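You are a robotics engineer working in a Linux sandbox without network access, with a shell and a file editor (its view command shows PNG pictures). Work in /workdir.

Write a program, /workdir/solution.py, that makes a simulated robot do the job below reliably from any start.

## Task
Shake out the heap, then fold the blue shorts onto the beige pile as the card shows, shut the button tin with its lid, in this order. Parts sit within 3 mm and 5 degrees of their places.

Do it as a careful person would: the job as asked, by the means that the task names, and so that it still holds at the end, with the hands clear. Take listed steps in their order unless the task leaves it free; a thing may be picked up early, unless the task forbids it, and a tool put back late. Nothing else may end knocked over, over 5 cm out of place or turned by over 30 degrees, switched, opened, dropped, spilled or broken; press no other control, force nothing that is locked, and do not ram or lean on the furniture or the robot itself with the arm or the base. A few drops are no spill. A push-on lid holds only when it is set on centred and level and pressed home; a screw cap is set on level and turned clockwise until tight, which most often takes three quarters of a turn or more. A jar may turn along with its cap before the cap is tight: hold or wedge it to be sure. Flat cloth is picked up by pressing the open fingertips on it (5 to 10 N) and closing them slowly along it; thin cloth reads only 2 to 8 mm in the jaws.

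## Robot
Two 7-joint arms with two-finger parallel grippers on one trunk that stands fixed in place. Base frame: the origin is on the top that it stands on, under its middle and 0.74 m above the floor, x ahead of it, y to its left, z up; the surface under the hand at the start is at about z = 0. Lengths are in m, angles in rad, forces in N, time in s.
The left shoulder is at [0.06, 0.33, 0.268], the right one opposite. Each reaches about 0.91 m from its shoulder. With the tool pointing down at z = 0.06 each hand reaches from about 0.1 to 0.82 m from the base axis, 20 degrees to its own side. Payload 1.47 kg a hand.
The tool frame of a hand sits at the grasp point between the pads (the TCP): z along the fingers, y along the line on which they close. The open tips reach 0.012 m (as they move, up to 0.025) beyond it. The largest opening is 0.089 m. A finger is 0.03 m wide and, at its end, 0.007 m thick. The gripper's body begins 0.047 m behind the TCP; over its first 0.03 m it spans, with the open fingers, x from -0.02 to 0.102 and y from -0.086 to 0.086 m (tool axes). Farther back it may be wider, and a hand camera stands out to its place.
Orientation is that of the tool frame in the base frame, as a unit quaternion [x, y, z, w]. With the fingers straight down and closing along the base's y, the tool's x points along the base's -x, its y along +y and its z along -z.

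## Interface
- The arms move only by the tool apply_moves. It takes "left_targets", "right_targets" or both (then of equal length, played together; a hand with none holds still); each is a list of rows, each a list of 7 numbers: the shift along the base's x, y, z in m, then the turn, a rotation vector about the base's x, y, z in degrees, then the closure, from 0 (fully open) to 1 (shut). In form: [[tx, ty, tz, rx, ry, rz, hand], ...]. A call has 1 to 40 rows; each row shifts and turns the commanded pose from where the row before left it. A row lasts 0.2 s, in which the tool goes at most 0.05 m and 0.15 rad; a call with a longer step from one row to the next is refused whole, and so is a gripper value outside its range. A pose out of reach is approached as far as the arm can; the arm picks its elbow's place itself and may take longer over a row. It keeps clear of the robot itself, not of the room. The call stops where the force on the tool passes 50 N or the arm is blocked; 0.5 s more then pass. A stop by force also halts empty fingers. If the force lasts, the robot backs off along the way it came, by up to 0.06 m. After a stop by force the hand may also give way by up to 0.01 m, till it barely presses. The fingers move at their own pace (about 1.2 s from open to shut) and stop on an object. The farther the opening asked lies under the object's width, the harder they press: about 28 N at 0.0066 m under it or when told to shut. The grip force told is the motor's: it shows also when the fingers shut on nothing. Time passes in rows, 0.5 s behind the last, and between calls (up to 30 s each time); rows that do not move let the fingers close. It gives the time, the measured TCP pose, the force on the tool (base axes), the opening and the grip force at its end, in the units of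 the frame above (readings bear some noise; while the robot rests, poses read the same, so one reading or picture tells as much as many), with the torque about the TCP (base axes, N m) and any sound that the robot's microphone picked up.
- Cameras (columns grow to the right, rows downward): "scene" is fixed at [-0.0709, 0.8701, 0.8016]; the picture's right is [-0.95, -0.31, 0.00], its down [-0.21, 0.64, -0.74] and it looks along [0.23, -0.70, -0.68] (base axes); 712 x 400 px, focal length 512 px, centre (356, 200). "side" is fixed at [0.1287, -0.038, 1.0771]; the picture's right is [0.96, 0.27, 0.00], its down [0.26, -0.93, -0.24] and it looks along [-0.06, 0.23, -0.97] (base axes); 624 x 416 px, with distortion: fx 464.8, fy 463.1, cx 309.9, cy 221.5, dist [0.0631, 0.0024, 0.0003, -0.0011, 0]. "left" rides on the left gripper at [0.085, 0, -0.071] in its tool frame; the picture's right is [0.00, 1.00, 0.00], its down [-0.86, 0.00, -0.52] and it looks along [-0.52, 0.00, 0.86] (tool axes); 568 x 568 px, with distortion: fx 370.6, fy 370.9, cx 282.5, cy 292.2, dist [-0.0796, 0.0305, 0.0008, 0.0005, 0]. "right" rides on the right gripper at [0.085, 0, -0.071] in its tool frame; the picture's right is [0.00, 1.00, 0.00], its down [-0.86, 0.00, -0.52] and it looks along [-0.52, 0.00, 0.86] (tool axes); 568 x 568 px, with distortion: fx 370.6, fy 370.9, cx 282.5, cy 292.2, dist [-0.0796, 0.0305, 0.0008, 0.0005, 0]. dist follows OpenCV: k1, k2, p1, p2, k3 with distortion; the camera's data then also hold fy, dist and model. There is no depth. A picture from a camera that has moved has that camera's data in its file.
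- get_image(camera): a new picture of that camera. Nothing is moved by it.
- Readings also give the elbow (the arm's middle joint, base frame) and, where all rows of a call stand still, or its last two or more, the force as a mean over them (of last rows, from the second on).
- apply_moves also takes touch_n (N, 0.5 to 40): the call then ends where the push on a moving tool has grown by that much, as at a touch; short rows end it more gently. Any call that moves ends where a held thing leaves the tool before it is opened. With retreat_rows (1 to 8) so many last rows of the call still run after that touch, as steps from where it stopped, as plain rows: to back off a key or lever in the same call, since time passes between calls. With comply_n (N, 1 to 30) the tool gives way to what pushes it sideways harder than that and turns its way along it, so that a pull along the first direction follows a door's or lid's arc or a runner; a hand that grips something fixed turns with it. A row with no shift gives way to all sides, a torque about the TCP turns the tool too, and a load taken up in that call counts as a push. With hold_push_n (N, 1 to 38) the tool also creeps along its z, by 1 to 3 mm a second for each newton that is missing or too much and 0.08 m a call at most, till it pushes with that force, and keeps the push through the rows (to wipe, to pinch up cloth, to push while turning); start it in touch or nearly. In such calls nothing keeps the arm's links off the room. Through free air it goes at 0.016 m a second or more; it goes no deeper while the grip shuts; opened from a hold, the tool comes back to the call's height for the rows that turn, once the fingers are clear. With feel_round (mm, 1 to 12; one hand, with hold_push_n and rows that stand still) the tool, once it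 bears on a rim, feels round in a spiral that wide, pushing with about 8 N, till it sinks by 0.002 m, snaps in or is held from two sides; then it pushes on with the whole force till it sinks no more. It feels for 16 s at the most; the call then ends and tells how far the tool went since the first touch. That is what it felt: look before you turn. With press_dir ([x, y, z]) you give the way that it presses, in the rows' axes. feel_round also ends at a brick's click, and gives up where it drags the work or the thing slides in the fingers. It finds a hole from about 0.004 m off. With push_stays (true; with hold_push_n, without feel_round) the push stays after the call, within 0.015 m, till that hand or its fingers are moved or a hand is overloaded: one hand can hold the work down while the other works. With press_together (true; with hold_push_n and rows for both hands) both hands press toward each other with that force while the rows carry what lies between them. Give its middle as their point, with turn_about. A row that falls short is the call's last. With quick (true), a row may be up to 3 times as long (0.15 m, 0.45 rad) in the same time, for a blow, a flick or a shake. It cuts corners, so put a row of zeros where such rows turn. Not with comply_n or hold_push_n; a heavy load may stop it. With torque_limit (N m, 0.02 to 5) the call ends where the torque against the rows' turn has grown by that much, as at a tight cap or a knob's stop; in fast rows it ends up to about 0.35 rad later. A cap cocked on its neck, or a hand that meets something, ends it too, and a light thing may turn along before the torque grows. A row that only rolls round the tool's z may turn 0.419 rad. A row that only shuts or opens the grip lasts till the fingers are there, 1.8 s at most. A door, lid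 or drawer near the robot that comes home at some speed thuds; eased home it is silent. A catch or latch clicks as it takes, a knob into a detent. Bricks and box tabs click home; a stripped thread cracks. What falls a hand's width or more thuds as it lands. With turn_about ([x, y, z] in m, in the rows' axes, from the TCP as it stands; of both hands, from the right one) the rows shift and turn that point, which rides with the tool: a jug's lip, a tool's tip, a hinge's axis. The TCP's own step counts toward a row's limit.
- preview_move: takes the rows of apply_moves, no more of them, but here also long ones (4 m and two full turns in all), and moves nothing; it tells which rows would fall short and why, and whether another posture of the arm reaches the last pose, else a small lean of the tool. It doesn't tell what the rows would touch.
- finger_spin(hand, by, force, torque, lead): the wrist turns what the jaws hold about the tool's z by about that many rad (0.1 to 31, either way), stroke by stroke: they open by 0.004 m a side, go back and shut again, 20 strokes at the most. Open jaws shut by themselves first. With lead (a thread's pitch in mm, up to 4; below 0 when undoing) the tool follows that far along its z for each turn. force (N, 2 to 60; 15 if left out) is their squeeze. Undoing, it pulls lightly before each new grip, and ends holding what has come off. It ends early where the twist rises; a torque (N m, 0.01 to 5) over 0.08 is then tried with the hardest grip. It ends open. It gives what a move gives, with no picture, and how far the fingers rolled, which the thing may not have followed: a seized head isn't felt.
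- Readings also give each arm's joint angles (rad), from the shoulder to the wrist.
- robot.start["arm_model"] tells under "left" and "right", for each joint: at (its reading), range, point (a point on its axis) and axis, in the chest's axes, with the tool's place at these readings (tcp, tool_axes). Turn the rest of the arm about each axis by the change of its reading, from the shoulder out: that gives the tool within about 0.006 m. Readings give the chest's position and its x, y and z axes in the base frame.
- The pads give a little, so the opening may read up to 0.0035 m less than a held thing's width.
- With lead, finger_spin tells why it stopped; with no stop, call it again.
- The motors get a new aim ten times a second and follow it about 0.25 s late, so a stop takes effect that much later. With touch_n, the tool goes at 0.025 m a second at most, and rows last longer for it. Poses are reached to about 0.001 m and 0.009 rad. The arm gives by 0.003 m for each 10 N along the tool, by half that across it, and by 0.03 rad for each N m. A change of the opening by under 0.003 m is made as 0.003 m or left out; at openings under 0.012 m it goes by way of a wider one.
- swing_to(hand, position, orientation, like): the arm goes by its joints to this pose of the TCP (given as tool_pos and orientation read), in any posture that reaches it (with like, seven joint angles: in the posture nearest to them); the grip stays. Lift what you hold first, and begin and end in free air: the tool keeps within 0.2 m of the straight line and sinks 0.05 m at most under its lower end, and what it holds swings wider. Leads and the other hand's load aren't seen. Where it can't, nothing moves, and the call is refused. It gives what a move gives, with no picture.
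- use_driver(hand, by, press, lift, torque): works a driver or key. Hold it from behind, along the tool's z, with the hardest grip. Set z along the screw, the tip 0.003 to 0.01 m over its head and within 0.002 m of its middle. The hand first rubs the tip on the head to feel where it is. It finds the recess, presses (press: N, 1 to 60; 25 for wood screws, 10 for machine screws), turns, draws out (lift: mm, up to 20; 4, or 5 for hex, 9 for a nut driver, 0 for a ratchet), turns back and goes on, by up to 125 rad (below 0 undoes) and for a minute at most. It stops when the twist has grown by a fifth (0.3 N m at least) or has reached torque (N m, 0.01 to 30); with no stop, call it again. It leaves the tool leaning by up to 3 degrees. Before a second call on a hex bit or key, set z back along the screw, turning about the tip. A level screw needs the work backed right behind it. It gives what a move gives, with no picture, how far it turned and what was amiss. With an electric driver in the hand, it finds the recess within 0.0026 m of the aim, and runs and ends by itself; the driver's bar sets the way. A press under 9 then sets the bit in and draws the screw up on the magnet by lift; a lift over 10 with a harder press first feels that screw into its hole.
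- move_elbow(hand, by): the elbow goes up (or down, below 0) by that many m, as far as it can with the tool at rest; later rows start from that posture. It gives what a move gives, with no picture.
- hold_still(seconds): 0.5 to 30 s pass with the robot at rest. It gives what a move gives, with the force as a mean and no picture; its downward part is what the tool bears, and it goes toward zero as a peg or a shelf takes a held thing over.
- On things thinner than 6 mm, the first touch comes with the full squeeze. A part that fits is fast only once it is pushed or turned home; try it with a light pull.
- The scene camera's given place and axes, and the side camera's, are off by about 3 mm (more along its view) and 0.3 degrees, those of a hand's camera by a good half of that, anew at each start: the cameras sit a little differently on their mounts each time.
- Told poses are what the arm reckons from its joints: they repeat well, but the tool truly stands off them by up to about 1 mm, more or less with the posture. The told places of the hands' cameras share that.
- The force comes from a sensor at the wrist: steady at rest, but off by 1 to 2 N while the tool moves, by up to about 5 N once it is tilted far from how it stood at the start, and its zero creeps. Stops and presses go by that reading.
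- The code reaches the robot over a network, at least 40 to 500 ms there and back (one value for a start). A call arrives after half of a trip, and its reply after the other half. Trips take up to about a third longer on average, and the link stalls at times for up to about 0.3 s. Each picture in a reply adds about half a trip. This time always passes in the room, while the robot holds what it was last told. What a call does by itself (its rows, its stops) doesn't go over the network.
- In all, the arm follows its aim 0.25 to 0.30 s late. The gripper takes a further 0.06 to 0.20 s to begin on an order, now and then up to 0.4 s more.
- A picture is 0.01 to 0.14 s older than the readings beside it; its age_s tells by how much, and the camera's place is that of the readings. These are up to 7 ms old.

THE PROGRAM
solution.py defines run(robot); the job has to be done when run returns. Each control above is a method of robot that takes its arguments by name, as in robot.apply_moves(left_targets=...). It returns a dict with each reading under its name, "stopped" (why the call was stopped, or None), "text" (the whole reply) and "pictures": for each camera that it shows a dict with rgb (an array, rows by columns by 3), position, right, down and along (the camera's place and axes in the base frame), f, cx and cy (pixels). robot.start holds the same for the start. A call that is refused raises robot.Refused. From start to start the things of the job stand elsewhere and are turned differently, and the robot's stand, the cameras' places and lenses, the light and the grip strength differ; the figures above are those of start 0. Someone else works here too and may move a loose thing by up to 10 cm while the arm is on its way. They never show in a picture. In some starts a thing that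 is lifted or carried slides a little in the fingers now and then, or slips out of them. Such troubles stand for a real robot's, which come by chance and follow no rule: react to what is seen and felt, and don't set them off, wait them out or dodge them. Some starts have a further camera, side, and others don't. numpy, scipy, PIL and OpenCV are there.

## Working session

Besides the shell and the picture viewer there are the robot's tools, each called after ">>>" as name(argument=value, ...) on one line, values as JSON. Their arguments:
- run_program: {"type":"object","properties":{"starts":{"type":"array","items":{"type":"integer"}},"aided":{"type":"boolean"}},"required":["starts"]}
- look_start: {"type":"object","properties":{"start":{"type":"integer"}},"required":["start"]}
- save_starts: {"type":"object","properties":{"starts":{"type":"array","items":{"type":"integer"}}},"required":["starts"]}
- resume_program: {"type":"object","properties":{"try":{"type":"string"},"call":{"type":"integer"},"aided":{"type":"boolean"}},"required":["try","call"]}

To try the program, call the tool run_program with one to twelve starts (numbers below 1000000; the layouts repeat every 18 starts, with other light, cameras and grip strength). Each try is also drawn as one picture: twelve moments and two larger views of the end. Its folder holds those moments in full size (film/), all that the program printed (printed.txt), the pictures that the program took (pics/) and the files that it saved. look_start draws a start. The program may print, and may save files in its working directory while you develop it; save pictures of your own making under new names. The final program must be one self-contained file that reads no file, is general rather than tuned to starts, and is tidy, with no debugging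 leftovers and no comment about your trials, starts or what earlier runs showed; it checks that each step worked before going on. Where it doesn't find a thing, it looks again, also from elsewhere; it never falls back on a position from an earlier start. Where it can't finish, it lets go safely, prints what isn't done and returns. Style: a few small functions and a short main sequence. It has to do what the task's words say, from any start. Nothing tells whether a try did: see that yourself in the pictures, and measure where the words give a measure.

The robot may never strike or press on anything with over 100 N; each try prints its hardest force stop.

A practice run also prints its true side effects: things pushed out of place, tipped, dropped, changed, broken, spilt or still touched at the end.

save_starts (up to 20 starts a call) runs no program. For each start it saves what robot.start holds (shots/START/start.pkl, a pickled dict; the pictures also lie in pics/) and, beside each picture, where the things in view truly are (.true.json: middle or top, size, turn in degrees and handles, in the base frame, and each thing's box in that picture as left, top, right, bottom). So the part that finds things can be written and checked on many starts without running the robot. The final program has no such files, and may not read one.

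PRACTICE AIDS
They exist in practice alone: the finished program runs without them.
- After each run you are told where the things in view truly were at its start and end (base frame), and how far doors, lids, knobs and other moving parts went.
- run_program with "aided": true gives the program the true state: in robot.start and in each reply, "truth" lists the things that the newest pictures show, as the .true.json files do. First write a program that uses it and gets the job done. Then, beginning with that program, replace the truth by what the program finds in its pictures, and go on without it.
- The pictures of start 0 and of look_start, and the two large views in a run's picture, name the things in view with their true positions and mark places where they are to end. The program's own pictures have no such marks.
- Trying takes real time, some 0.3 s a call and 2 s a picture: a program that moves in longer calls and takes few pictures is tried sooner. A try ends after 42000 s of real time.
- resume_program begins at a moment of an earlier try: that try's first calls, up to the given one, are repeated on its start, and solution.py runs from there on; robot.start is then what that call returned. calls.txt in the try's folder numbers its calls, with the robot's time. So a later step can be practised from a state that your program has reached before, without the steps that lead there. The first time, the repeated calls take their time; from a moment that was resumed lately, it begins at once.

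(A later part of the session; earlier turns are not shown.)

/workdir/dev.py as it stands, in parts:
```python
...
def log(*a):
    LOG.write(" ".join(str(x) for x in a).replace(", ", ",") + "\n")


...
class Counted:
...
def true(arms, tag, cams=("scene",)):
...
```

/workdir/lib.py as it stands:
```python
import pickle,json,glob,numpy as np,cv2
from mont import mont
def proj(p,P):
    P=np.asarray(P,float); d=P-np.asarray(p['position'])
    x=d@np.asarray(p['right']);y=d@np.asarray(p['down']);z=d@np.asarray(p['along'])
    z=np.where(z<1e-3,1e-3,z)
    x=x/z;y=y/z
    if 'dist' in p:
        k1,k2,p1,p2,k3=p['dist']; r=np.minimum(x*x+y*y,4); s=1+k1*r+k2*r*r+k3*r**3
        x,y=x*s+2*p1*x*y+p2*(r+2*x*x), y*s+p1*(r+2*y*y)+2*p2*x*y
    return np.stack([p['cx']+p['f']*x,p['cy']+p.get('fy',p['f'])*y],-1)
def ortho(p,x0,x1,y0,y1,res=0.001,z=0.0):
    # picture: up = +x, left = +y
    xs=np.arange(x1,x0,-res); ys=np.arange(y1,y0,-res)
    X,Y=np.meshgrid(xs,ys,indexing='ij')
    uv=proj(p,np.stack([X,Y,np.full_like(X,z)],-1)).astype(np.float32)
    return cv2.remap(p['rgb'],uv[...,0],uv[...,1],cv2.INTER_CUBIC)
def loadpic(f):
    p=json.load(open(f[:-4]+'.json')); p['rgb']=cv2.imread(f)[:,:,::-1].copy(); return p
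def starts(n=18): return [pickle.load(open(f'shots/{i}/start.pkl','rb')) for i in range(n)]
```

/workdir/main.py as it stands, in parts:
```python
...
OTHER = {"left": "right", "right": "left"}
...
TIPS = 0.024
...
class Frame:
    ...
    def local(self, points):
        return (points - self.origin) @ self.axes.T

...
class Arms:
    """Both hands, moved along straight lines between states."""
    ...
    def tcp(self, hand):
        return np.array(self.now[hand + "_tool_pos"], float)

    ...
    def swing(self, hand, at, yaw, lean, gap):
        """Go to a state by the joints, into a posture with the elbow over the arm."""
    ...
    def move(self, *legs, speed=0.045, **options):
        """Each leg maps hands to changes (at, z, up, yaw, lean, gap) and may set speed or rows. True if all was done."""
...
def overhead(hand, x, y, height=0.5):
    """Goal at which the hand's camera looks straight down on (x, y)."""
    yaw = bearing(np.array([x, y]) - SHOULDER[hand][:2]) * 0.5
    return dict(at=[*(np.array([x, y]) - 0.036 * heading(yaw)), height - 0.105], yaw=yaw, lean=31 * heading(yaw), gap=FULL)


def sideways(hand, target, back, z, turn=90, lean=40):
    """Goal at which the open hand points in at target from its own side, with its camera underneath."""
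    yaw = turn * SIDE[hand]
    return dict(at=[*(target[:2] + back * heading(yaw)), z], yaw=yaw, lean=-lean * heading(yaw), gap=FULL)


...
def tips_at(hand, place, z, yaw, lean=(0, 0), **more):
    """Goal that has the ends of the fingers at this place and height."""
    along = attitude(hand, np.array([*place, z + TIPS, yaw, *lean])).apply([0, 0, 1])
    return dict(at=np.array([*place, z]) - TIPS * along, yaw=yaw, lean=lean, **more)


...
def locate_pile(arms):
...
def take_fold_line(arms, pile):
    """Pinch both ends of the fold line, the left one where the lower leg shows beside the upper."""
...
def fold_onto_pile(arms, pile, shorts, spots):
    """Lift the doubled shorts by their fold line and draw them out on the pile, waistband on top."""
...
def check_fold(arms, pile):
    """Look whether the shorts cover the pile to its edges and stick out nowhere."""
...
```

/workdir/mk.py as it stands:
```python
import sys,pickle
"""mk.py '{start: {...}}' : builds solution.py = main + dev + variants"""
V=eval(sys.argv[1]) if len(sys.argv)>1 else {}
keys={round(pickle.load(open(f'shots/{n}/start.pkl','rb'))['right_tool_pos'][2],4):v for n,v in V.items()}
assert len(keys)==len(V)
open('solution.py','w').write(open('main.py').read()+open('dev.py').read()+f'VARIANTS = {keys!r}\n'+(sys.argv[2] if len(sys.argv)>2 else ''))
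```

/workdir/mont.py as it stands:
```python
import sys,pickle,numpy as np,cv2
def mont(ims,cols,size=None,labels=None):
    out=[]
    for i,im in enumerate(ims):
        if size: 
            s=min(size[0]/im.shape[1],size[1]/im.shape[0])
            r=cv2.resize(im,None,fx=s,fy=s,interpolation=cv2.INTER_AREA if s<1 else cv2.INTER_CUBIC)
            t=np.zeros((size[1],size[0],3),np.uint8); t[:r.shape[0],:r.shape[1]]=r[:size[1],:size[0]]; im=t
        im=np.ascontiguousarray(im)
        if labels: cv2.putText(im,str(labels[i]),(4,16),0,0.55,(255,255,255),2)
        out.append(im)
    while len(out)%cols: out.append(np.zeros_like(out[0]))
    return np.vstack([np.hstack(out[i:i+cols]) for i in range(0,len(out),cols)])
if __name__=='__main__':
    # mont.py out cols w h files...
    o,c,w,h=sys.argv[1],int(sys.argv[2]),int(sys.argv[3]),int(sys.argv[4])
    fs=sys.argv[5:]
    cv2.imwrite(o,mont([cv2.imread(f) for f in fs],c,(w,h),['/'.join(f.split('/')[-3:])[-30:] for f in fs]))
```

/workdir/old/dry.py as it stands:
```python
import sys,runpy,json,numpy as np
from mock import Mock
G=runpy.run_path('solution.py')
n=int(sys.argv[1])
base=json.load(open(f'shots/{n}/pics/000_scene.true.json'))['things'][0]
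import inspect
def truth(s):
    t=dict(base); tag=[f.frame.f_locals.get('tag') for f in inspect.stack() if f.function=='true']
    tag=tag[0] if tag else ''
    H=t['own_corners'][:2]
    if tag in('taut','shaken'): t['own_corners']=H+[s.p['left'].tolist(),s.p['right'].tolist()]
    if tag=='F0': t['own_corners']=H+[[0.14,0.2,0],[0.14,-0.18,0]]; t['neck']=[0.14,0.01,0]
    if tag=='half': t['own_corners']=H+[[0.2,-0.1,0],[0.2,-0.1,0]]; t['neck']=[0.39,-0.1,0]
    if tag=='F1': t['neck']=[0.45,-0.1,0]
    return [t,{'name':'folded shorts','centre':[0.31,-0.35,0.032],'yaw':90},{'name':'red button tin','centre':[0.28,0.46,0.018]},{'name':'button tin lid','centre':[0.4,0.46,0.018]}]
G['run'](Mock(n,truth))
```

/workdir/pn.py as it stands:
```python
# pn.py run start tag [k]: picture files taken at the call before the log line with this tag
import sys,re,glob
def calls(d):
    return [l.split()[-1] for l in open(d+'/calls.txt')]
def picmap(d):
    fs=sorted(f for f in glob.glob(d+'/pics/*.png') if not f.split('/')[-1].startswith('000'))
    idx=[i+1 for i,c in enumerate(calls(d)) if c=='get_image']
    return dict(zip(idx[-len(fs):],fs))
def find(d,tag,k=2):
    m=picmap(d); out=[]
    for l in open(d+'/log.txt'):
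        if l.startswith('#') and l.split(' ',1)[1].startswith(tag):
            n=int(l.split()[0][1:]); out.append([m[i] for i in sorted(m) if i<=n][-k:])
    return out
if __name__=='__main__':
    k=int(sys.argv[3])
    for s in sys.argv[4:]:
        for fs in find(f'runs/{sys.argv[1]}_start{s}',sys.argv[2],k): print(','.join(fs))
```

View /workdir/v/a.png

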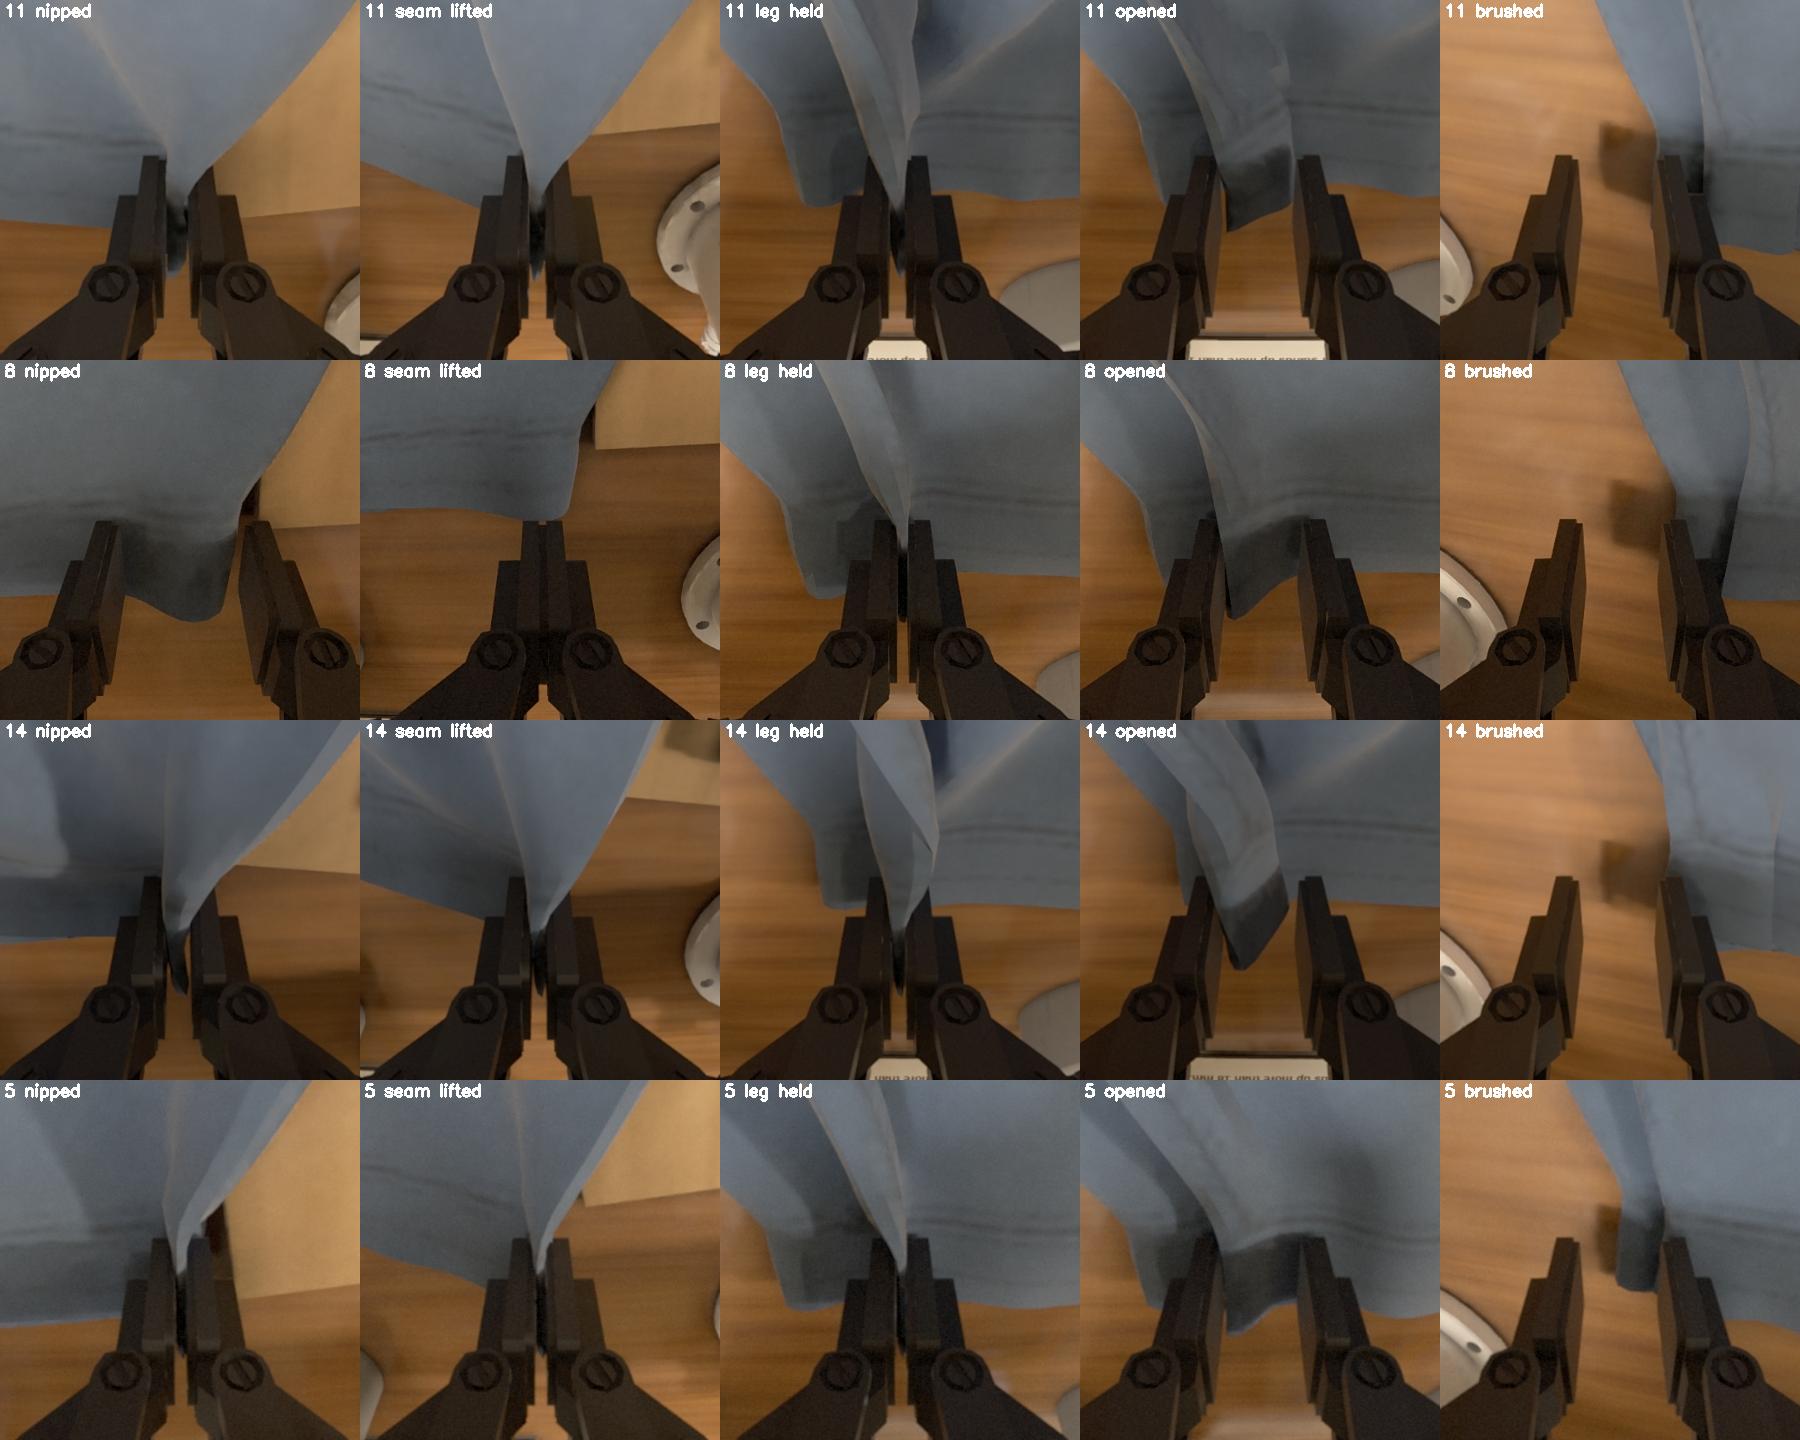

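```bash
cd /workdir; grep -E "^#[0-9]+ (doubled|brushed|hip taken|done)" runs/024_start14/log.txt | cut -c1-100; sed -n 94,104p runs/024_start14/calls.txt
cat > e.py <<'E'

def sides(arms, pile, tag):
    for hand, out, turn in (("right", 0, 90), ("left", 0.31, 90), ("left", 0.31, 125), ("left", 0.31, 55)):
        c = pile.at(0.14, 0.155)
        arms.move({hand: sideways(hand, c, 0.26, 0.2, turn, 45), OTHER[hand]: dict(z=max(arms.tcp(OTHER[hand])[2], 0.2))}, speed=0.07)
        arms.move({hand: sideways(hand, c, 0.26, 0.1, turn, 45)})
        true(arms, "side " + tag, (hand,))
        arms.move({hand: dict(z=0.2)})


def run(robot):
    robot = Counted(robot)
    arms = Arms(robot)
    arms.swing("right", **overhead("right", 0.36, -0.36, 0.465))
    arms.swing("left", **overhead("left", 0.32, 0.2))
    pile = arms.pile = locate_pile(arms)
    for hand, turn in (("right", 90), ("left", 90)):
        arms.move({hand: sideways(hand, np.array([0.3, 0.12]), 0.23, 0.22, turn, 45)}, speed=0.07)
        arms.move({hand: dict(z=0.12)})
        true(arms, "side doubled", (hand,))
        arms.move({hand: dict(z=0.25)})
    fold_onto_pile(arms, pile, *take_fold_line(arms, pile))
    check_fold(arms, pile)
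    sides(arms, pile, "final")
    arms.move({"left": overhead("left", 0.36, 0.15)}, speed=0.08)
    arms.move({"right": dict(z=0.25)})
    arms.swing("right", **overhead("right", 0.36, -0.36, 0.465))
    for down, out, yaw in ((0.25, 0.03, 0), (0.25, 0.11, 0), (0.25, 0.18, 0), (0.25, 0.25, 0), (0.18, 0.02, -90), (0.1, 0.02, -90), (0.17, 0.22, -90)):
        at = pile.at(down, out)
        arms.move({"right": tips_at("right", at, 0.12, pile.angle + yaw, gap=0.03)}, {"right": tips_at("right", at, 0.062, pile.angle + yaw, gap=0.03)})
        arms.move({"right": {}, "rows": 6}, hold_push_n=10)
        true(arms, f"pressing {down} {out} z {arms.tcp('right')[2]-TIPS:.3f}", ("scene",))
        arms.move({"right": dict(z=0.14)}, speed=0.02)
        true(arms, f"patted {down} {out}", ("scene",))
    check_fold(arms, pile)
    sides(arms, pile, "patted")
E
python3 mk.py "{}" "$(cat e.py)"; cat dry.py | head -40
```

```text
#103 brushed w25.2 25.6  TRUE [[0.521,0.057,0.037],[0.518,0.221,-0.102],[0.135,0.162,0.007],[0.152,0
#107 doubled origin [0.132,-0.012] angle -3.3 fit=0.9133209561383152 TRUE [[0.521,0.057,0.037],[0.51
#111 hip taken w6.8 6.8 at=[0.42533245 0.20966004] slope=0.33008912897350556 seam=0.2544080577824781
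#127 done pile [0.156,-0.452] -6.0 off [[-12,-6],[-3,4]] fit 0.928 TRUE [[0.298,-0.22,0.041],[0.295,
94 157.1 s get_image
95 162.5 s apply_moves
96 162.8 s get_image
97 163.3 s get_image
98 164.8 s apply_moves
99 165.2 s get_image
100 165.6 s get_image
101 167.6 s apply_moves
102 167.8 s get_image
103 168.3 s get_image
104 169.8 s apply_moves
import sys,numpy as np
from mock import Mock
src=open('main.py').read()+open('dev.py').read()+"VARIANTS={}\n"+open('fake.py').read()+"REAL=False\n"
G={}; exec(src,G)
yp=float(sys.argv[1]); ang=float(sys.argv[2])
G['find_pile']=lambda pic: G['Frame'](np.array([0.31,yp])-G['Frame']([0,0],ang).at(0.131,0.158),ang)
G['P'].update(eval(sys.argv[3]) if len(sys.argv)>3 else {})
G['run'](Mock(0))
```

>>> resume_program(try="024_start14", call=107, aided=true)

```text
start 14: the program ran to its end; ended at 332 s after 106 calls; force stops 0; side effects: none; picture: runs/025_start14/film.png
truly, at the start (base frame, m): blue shorts middle [0.283, 0.048, 0.029], its own corners (two of the hem, then the upper outer ends) [[0.33, 0.018, 0.001], [0.31, 0.113, 0.001], [0.295, 0.149, 0.036], [0.327, 0.046, 0.003]], the middle of its top edge [0.266, 0.133, 0.042], 20% lying open; red button tin middle [0.29, 0.437, 0.018], turned 92.0 degrees; button tin lid middle [0.417, 0.505, 0.016], turned 117.0 degrees; red band t-shirt middle [0.023, 0.573, 0.037], its own corners (two of the hem, then the upper outer ends) [[-0.036, 0.547, 0.001], [0.015, 0.594, 0.001], [0.129, 0.561, 0.006], [0.049, 0.532, 0.001]], the middle of its top edge [0.035, 0.559, 0.076], 16% lying open
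truly, at the end (base frame, m): blue shorts middle [0.317, -0.338, 0.05], its own corners (two of the hem, then the upper outer ends) [[0.297, -0.222, 0.041], [0.296, -0.171, 0.044], [0.171, -0.245, 0.044], [0.178, -0.288, 0.062]], the middle of its top edge [0.145, -0.439, 0.048], 32% lying open; red button tin middle [0.29, 0.437, 0.018], turned 92.0 degrees; button tin lid middle [0.417, 0.505, 0.016], turned 117.0 degrees; folded shorts middle [0.309, -0.319, 0.032], turned 84.0 degrees; folded shorts middle [0.304, -0.312, 0.016], turned 81.0 degrees; linen board middle [0.304, -0.314, 0.004], turned 83.0 degrees
```

```bash
cd /workdir; grep -E "^#" runs/025_start14/log.txt | sed -E 's/TRUE.* top/top/' | cut -c1-130; cat > sv.py <<'E'
# sv.py RUN start tag : side views, turned upright
import sys,cv2,numpy as np
from pn import find
from lib import *
def sview(f,c,half=0.2,res=0.0005):
    p=loadpic(f); e=np.array(p['position']); d=np.r_[c,0]-e; d[2]=0; d/=np.linalg.norm(d); r=np.array([d[1],-d[0],0])
    U,Z=np.meshgrid(np.arange(-half,half,res),np.arange(0.11,-0.03,-res))
    X=np.r_[c,0]+U[...,None]*r+Z[...,None]*[0,0,1]
    uv=proj(p,X).astype(np.float32); im=cv2.remap(p['rgb'],uv[...,0],uv[...,1],cv2.INTER_CUBIC).astype(np.float32)
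    im=np.ascontiguousarray((255*(im/255)**0.7).astype(np.uint8)[...,::-1])
    for z in (0.04,0.06,0.08):
        y=int((0.11-z)/res); cv2.line(im,(0,y),(12,y),(0,255,255),1); cv2.line(im,(im.shape[1]-12,y),(im.shape[1],y),(0,255,255),1)
    y=int((0.11-e[2])/res); cv2.line(im,(0,y),(30,y),(0,0,255),1)
    return im
if __name__=='__main__':
    d=f'runs/{sys.argv[1]}_start{sys.argv[2]}'; c=eval(sys.argv[3]); ims=[];lab=[]
    for tag in sys.argv[4:]:
        for fs in find(d,tag,1): ims.append(sview(fs[0],np.array(c),0.22)); lab.append(tag+' '+fs[0][-13:])
    cv2.imwrite('v/a.png',mont(ims,2,None,lab))
E
python3 sv.py 025 14 "(0.31,-0.31)" "side final" "side patted"; tail -3 runs/025_start14/calls.txt; ls runs/025_start14/pics | head -5
```

```text
#7 side doubled top 0.043 
#11 side doubled top 0.043 
#15 doubled origin [0.132,-0.013] angle -3.4 fit=0.9156549520766774 top 0.043 
#18 hip taken w4.4 7.6 at=[0.42540881 0.20973848] slope=0.3354400972337681 seam=0.2553349232157886 top 0.034 
#21 stretched w4.0 7.2 spots={'left': array([0.2575    ,0.24818003]),'right': array([0.2415    ,0.01446745])} top 0.397 
#23 over pile w4.0 6.8  top 0.391 
#corners over pile [[159,240,192],[116,295,203],[89,195,106],[65,150,131]]
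#25 on pile w4.0 6.8  top 0.089 
#corners on pile [[117,245,41],[110,296,44],[-7,210,43],[3,166,62]]
#31 done pile [0.156,-0.453] -6.0 off [[-15,-5],[-4,4]] fit 0.889 top 0.082 
#corners [[117,245,41],[109,295,44],[-8,209,43],[3,166,62]] top 0.082
#34 side final top 0.082 
#38 side final top 0.082 
#42 side final top 0.082 
#46 side final top 0.082 
#53 pressing 0.25 0.03 z 0.050 top 0.082 
#55 patted 0.25 0.03 top 0.082 
#58 pressing 0.25 0.11 z 0.051 top 0.082 
#60 patted 0.25 0.11 top 0.082 
#63 pressing 0.25 0.18 z 0.051 top 0.075 
#65 patted 0.25 0.18 top 0.079 
#68 pressing 0.25 0.25 z 0.049 top 0.072 
#70 patted 0.25 0.25 top 0.075 
#73 pressing 0.18 0.02 z 0.053 top 0.078 
#75 patted 0.18 0.02 top 0.075 
#78 pressing 0.1 0.02 z 0.047 top 0.076 
#80 patted 0.1 0.02 top 0.075 
#83 pressing 0.17 0.22 z 0.050 top 0.071 
#85 patted 0.17 0.22 top 0.071 
#90 done pile [0.156,-0.453] -6.0 off [[-12,-7],[0,5]] fit 0.905 top 0.071 
#corners [[116,245,41],[109,295,44],[-7,209,44],[4,167,62]] top 0.071
#93 side patted top 0.071 
#97 side patted top 0.071 
#101 side patted top 0.071 
#105 side patted top 0.071 
211 329.6 s apply_moves
212 329.9 s get_image
213 331.5 s apply_moves
131_right.json
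131_right.png
136_right.json
136_right.png
139_right.jsonTraceback (most recent call last):
  File "/workdir/sv.py", line 18, in <module>
    for fs in find(d,tag,1): ims.append(sview(fs[0],np.array(c),0.22)); lab.append(tag+' '+fs[0][-13:])
                                              ~~^^^
IndexError: list index out of range
```

View /workdir/v/a.png

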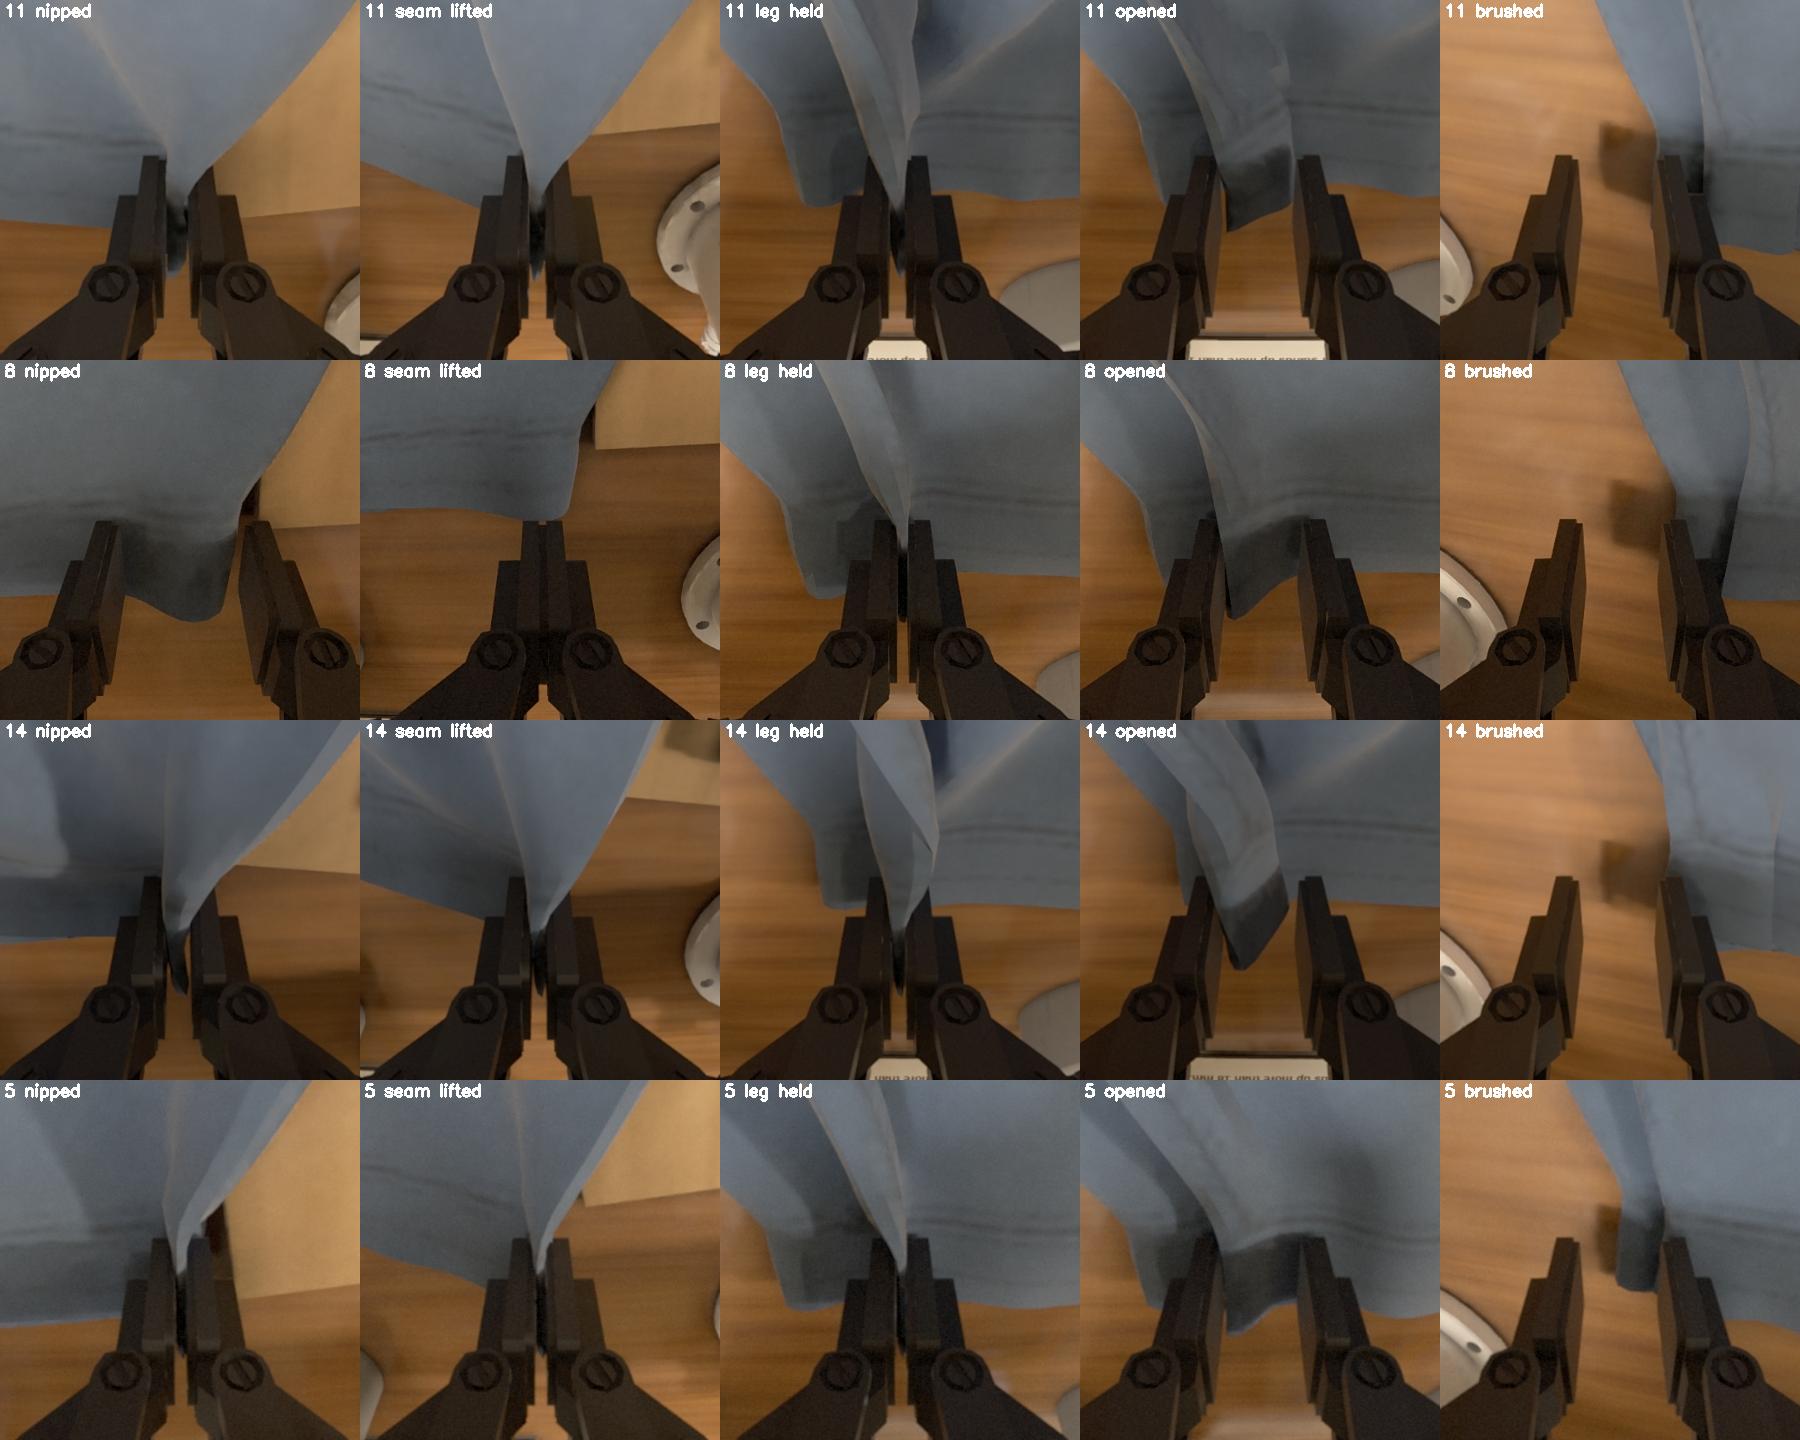

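```bash
cd /workdir; python3 - <<'E'
s=open('pn.py').read()
s=s.replace("    m=picmap(d); out=[]\n","    m=picmap(d); out=[]\n    L=[int(x) for x in re.findall(r'#(\\d+) ',open(d+'/log.txt').read())]; off=len(calls(d))-max(L); off=off if off>10 else 0\n")
s=s.replace("n=int(l.split()[0][1:]);","n=int(l.split()[0][1:])+off;")
open('pn.py','w').write(s)
E
rm v/a.png; python3 sv.py 025 14 "(0.31,-0.31)" "side final" "side patted"
```

```text
(no output)
```

View /workdir/v/a.png

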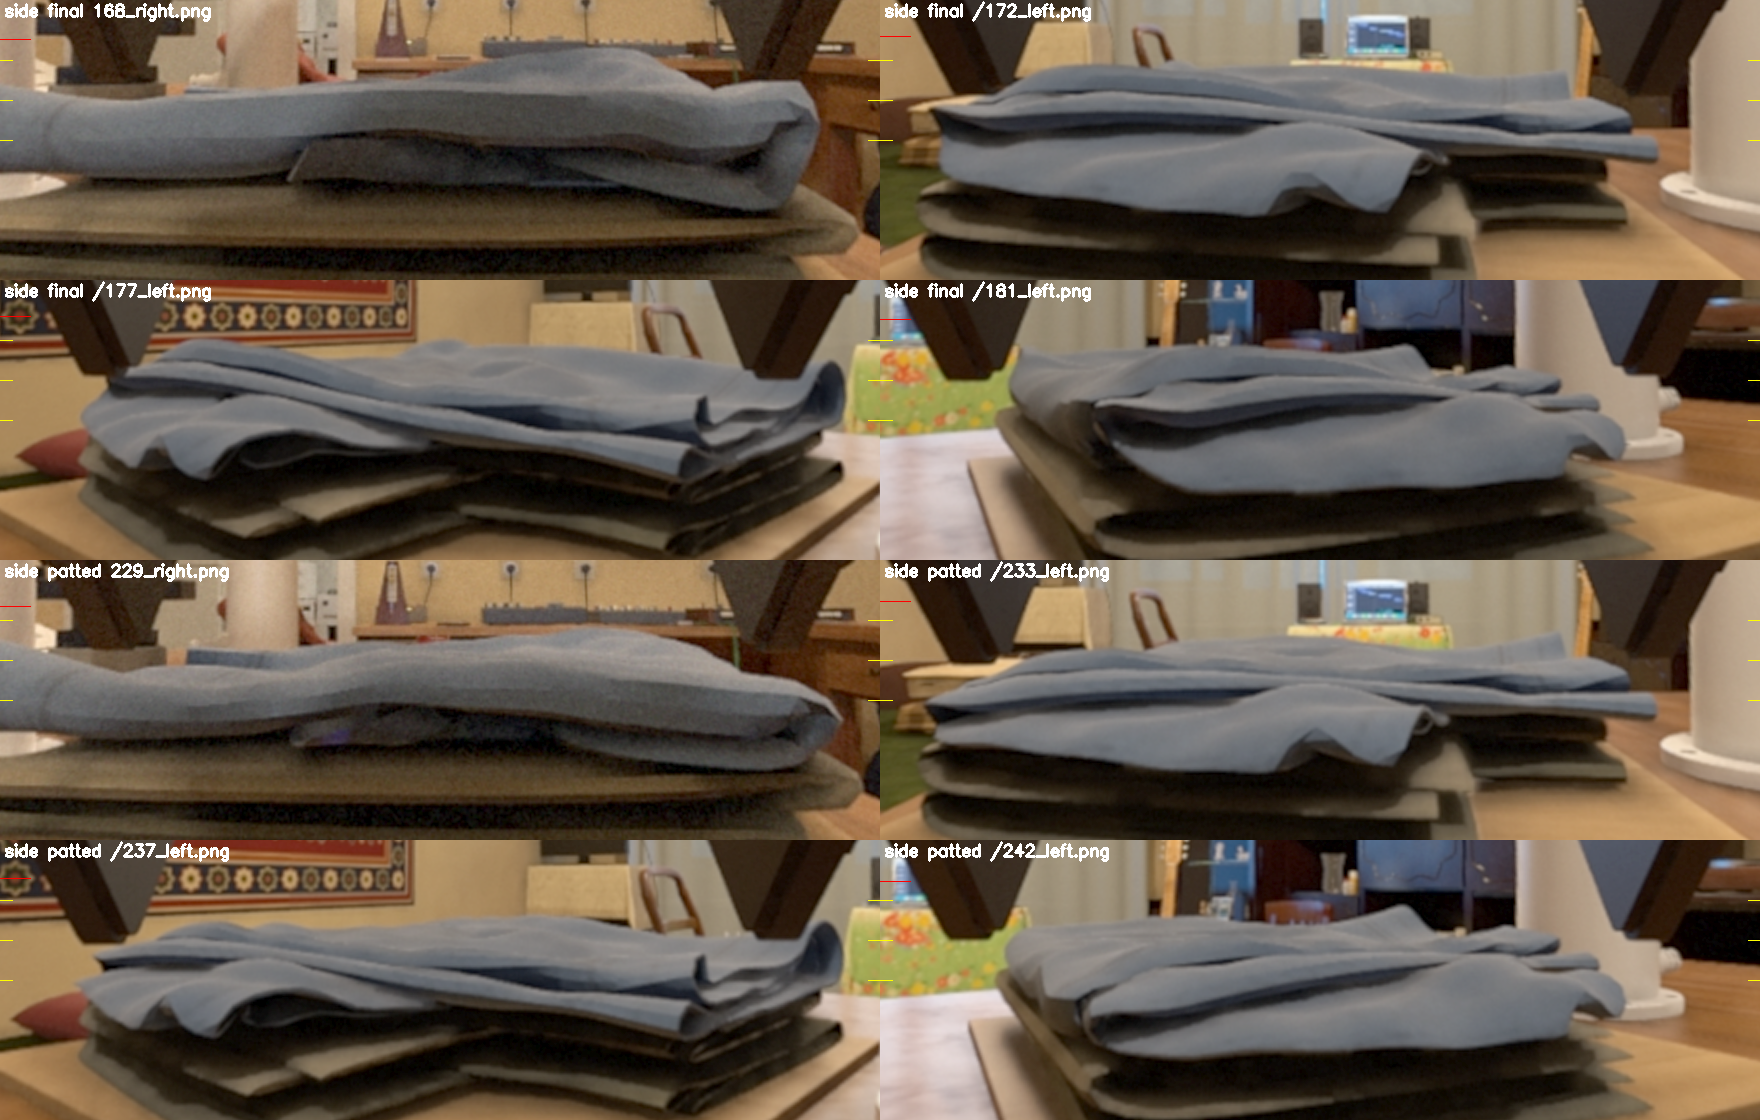

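```bash
cd /workdir; cat > t.py <<'E'
import re,sys,numpy as np,pickle
G={}; exec(open('main.py').read(),G); Frame=G['Frame']
from pn import picmap
from lib import loadpic
for s in sys.argv[2:]:
    d=f'runs/{sys.argv[1]}_start{s}'; L=open(d+'/log.txt').read().split('\n')
    pic=loadpic(sorted(picmap(d).items())[0][1])
    for k in ('position','right','down','along'): pic[k]=np.array(pic[k])
    pile=G['find_pile'](pic)
    out=f'{s:>2} pile {np.round(pile.origin,3)} {pile.angle:5.1f} '
    fr=None; prev=None; first=True
    for l in L:
        if l.startswith('  #'): prev=l
        m=re.search(r'open origin (\[.*?\]) angle (\S+)',l)
        if m: fr=(m[1],m[2])
        m=re.search(r'nipped w(\S+) (\S+) \{.more.: ([\d.]+)',l)
        if m:
            if first: out+=f'shorts {fr[0]} {fr[1]} '; first=False
            for h,p in re.findall(r'\| (\w) (\[.*?\])',prev):
                p=np.array(eval(p))
                out+=f'{h}{np.round(1000*(pile.local(p[:2]) if h=="r" else p[:2])).astype(int).tolist()} z{1000*(p[2]-0.024):.0f} '
        m=re.search(r'seam lifted w(\S+) (\S+)',l)
        if m: out+=f'w{m[1]},{m[2]} | '
    print(out[:330].replace('0.','.'))
E
python3 t.py 024 0 1 3 5 8 11 12 13 14 15 16 17
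```

```text
 0 pile [ .164 -.41 ]  -4.0 shorts [.125,-.003] -.3 l[148, -177] z12 r[257, 186] z42 w8.3,.0 | r[259, 184] z42 w8.3,.0 | r[259, 187] z42 w8.3,3.6 | 
 1 pile [ .17 -.52]  -1.2 shorts [.125,-.005] -.9 l[146, -184] z4 r[253, 308] z12 w3.2,.0 | r[255, 307] z30 w3.2,.0 | r[255, 313] z36 w3.2,.0 | 
 3 pile [ .189 -.464]   .8 shorts [.125,-.002] -3.5 l[138, -178] z6 r[254, 200] z43 w7.8,2.2 | 
 5 pile [ .202 -.505]   7.8 shorts [.126,.005] -2.6 l[143, -170] z4 r[259, 241] z42 w2.7,2.4 | 
 8 pile [ .201 -.524]   3.5 shorts [.125,-.004] -1.0 l[146, -181] z9 r[259, 271] z38 w.0,.0 | l[148, -184] z6 r[260, 272] z38 w3.2,3.6 | 
11 pile [ .196 -.49 ]   8.0 shorts [.128,-.016] .0 l[152, -193] z14 r[253, 204] z43 w4.8,8.4 | 
12 pile [ .149 -.453]  -6.8 shorts [.127,-.005] -1.6 l[143, -181] z9 r[254, 237] z42 w8.0,.0 | r[256, 240] z43 w8.0,2.7 | 
13 pile [ .177 -.418]  -2.5 shorts [.14,-.015] 1.3 l[168, -186] z13 r[258, 201] z42 w4.0,2.5 | 
14 pile [ .156 -.452]  -6.0 shorts [.127,-.006] -1.6 l[144, -180] z8 r[255, 224] z42 w4.0,.0 | r[256, 218] z43 w4.0,2.4 | 
15 pile [ .185 -.505]  -1.5 shorts [.125,-.006] -.3 l[148, -183] z4 r[253, 279] z38 w8.7,9.2 | 
16 pile [ .201 -.45 ]   7.8 shorts [.122,.0] -.6 l[145, -173] z12 r[251, 187] z42 w6.0,2.4 | 
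17 pile [ .197 -.479]   .0 shorts [.126,-.006] -1.9 l[144, -182] z4 r[256, 229] z43 w5.3,2.3 | 
```

```bash
cd /workdir; python3 dual.py "(0.08,0.56,-0.42,0.34)" 0.0017 4 $(for s in 0 1 3 8 11 12 14 17; do python3 pn.py 024 "open origin" 2 $s | sed -n 2p; done)
```

```text
(no output)
```

View /workdir/v/a.png

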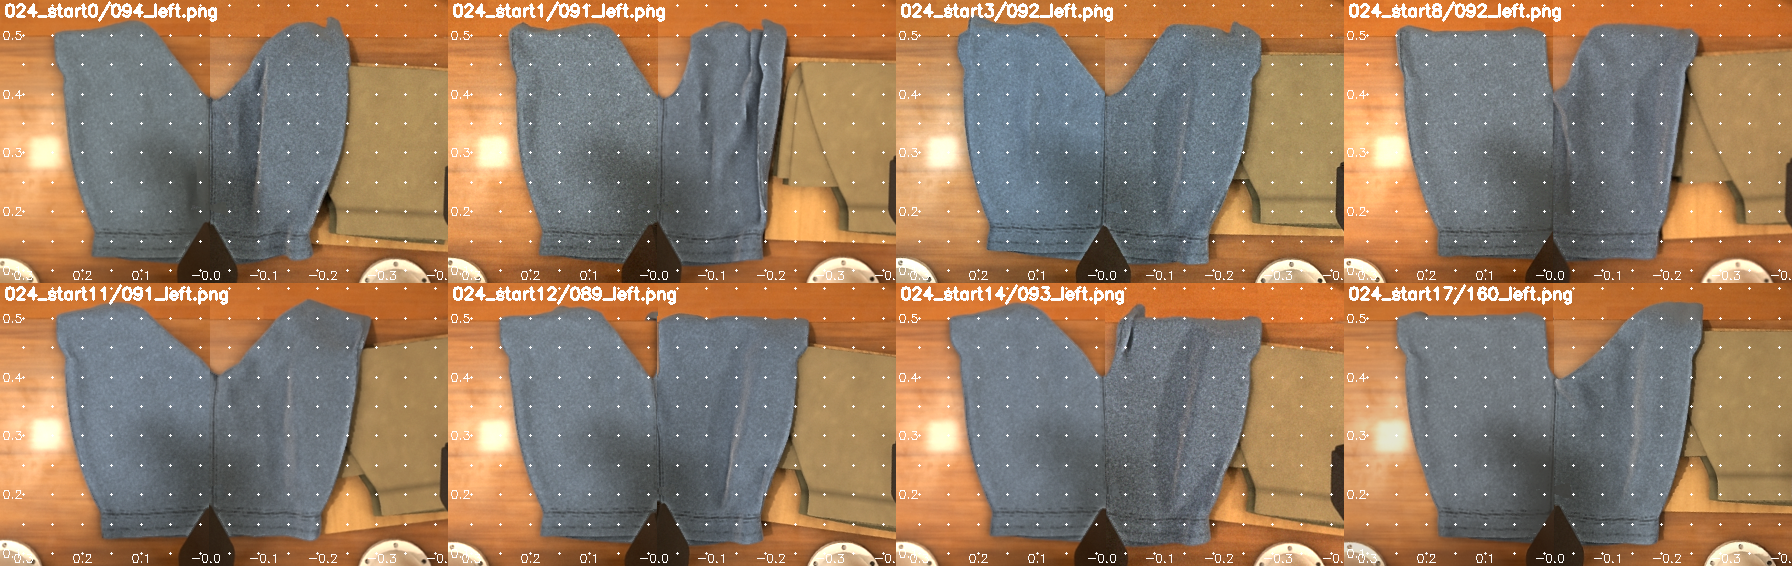

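```bash
cd /workdir; for s in 1 8 15 3; do grep -m1 "open origin" runs/024_start$s/log.txt | cut -c1-60; done; for s in 0 3 5 8 11 12 13 14 15 16 17; do grep -E "^#lid (set|pressed)" runs/024_start$s/log.txt | tail -2 | sed -E 's/at \[.*\] tin/tin/' | tr '\n' ' '; echo; done;  awk '/#lid top/{f=1} f' runs/024_start14/log.txt | sed -E 's/ q\[[^]]*\]//' | cut -c1-260; cat e_lid.py
```

```text
#60 open origin [0.181,0.002] angle -2.2 fit=0.9284860897764
#62 open origin [0.194,0.004] angle -3.1 fit=0.9602257366855
#82 open origin [0.5,-0.202] angle 0.0 fit=0.0 waist=0.09600
#60 open origin [0.186,0.005] angle -7.5 fit=0.9630030802558
#lid set z 0.0491 tin [0.3,0.503,0.018] lid [0.3,0.503,0.032] 0 #lid pressed z 0.0653 tin [0.3,0.503,0.018] lid [0.301,0.504,0.032] 0 
#lid set z 0.0491 tin [0.29,0.45,0.018] lid [0.29,0.449,0.032] 0 #lid pressed z 0.0652 tin [0.29,0.45,0.018] lid [0.291,0.45,0.032] 0 
#lid set z 0.0484 tin [0.301,0.454,0.018] lid [0.301,0.454,0.032] 0 #lid pressed z 0.0653 tin [0.301,0.454,0.018] lid [0.301,0.454,0.032] 0 
#lid set z 0.0489 tin [0.295,0.497,0.018] lid [0.295,0.498,0.032] 0 #lid pressed z 0.0654 tin [0.295,0.497,0.018] lid [0.296,0.498,0.032] 0 
#lid set z 0.0497 tin [0.294,0.498,0.018] lid [0.294,0.498,0.032] 0 #lid pressed z 0.0632 tin [0.294,0.498,0.018] lid [0.295,0.499,0.032] 0 
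#lid set z 0.0491 tin [0.264,0.493,0.018] lid [0.264,0.493,0.032] 0 #lid pressed z 0.0655 tin [0.264,0.493,0.018] lid [0.265,0.494,0.032] 0 
#lid set z 0.0494 tin [0.266,0.492,0.018] lid [0.266,0.491,0.032] 0 #lid pressed z 0.0654 tin [0.266,0.492,0.018] lid [0.267,0.492,0.032] 0 
#lid set z 0.0491 tin [0.29,0.437,0.018] lid [0.29,0.436,0.032] 0 #lid pressed z 0.0652 tin [0.29,0.437,0.018] lid [0.291,0.436,0.032] 0 
#lid set z 0.0492 tin [0.29,0.439,0.018] lid [0.29,0.439,0.032] 0 #lid pressed z 0.0652 tin [0.29,0.439,0.018] lid [0.29,0.439,0.032] 0 
#lid set z 0.0490 tin [0.28,0.47,0.018] lid [0.28,0.471,0.032] 0 #lid pressed z 0.0651 tin [0.28,0.47,0.018] lid [0.28,0.471,0.032] 0 
#lid set z 0.0494 tin [0.271,0.456,0.018] lid [0.272,0.456,0.032] 0 #lid pressed z 0.0651 tin [0.272,0.457,0.018] lid [0.273,0.457,0.032] 0 
#lid top z 0.0497 at [0.4174 0.5055] tin [0.29,0.437,0.018] lid [0.417,0.505,0.016] 0
  #148 t245.2 r5642 | l [0.417,0.504,0.064] w20.0 F[-0.3,0.0,0.0]
  #149 t248.5 r5653 | l [0.416,0.504,0.034] w55.2 F[0.1,0.3,0.5]
  #150 t250.7 r5663 | l [0.29,0.436,0.08] w55.2 F[0.6,0.6,0.1]
  #151 t253.1 r5673 | l [0.29,0.435,0.049] w55.2 F[0.2,0.0,0.3] OFF [-0.0,-0.001,0.009] 0.00 stopped in row 1 (left hand): the force on the tool changed by as much as was asked; the commanded pose now lies on the row's line,as far along as the tool got
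#lid set z 0.0491 at [0.29   0.4364] tin [0.29,0.437,0.018] lid [0.29,0.436,0.032] 0
  #153 t255.1 r5681 | l [0.29,0.436,0.049] w75.2 F[0.5,0.2,0.4]
  #154 t257.1 r5686 | l [0.29,0.436,0.09] w19.6 F[0.1,0.4,0.0]
  #155 t258.4 r5689 | l [0.29,0.437,0.08] w19.6 F[-0.2,0.3,-0.4]
  #156 t260.1 r5693 | l [0.29,0.437,0.066] w19.6 F[0.1,0.1,0.8] OFF [0.0,0.001,0.036] 0.01 stopped in row 1 (left hand): the force on the tool changed by as much as was asked; the commanded pose now lies on the row's line,as far along as the tool got
  #157 t261.9 r5700 | l [0.291,0.438,0.065] w20.0 F[-5.4,-1.8,25.2]
#lid pressed z 0.0652 at [0.29   0.4364] tin [0.29,0.437,0.018] lid [0.291,0.436,0.032] 0
  #159 t263.6 r5707 | l [0.29,0.437,0.111] w19.6 F[0.2,0.3,0.3] OFF [-0.001,-0.0,-0.009] 0.00
  #160 t264.9 r5710 | l [0.23,0.401,0.195] w19.6 F[0.1,0.0,0.0]
#disc lid 0.99 [ 1.6 -0.9]
  #162 t267.8 r5720 | l [0.23,0.401,0.25] w88.8 F[-0.2,-0.2,-0.6]
  #163 t269.1 r5722 | r [0.285,-0.32,0.445] w88.8 F[0.0,-0.3,-0.3]

def look_state(hand, x, y, z=0.40):
    yaw = bearing(np.array([x, y]) - SHOULDER[hand][:2]) * 0.5
    return dict(at=[x, y, z], yaw=yaw, lean=31 * heading(yaw), gap=FULL)


def as_state(d):
    return [*d["at"], d["yaw"], *d["lean"], d["gap"]]


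class Q(Dbg):
    def note(self, hands, options):
        L = self.now
        extra = [l for l in L["text"].split("\n") if not l.startswith(("left_", "right_", "chest", "time", "left joints", "right joints"))]
        self.last = f"z{self.tcp('left')[2]:.4f} w{1000*self.width('left'):.1f} F{L['left_ft_force']} {extra}"


def run(robot):
    t0 = time.time()
    A = Q(robot)
    A.swing("left", as_state(look_state("left", 0.33, 0.42, 0.33)))
    def st(tag):
        A.picture("left"); a, b = A.seen["red button tin"], A.seen["button tin lid"]
        print(tag, a["centre"], b["centre"], b.get("top_z"), getattr(A, "last", ""))
        return np.array(a["centre"]), np.array(b["centre"])
    tin, lid = st("a")
    print(A.seen["red button tin"], A.seen["button tin lid"])
    A.move({"left": dict(at=[*lid[:2], 0.10], yaw=0, lean=[0, 0])}, {"left": dict(z=0.033)}, {"left": dict(gap=0)}, {"left": dict(z=0.09)}, {"left": dict(at=[*tin[:2], 0.09])}, {"left": dict(z=0.066)})
    A.move({"left": dict(z=0.04)}, touch_n=3)
    st("set")
    A.move({"left": dict(gap=0.07)}, {"left": dict(z=0.09)}, {"left": dict(gap=0.02)}, {"left": dict(z=0.072)})
    st("released")
    A.move({"left": {}, "rows": 12}, hold_push_n=38)
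    st("pressed")
    A.move({"left": dict(at=[*tin[:2], 0.08])}, {"left": dict(gap=0.07)}, {"left": dict(z=0.049)}, {"left": dict(gap=0)}, {"left": dict(up=0.012)})
    st("pulled")
    A.move({"left": dict(up=-0.012)}, {"left": dict(gap=0.08)}, {"left": dict(up=0.08)})
    st("end")
    print("wall", round(t0 % 10000), round(time.time() % 10000))
```

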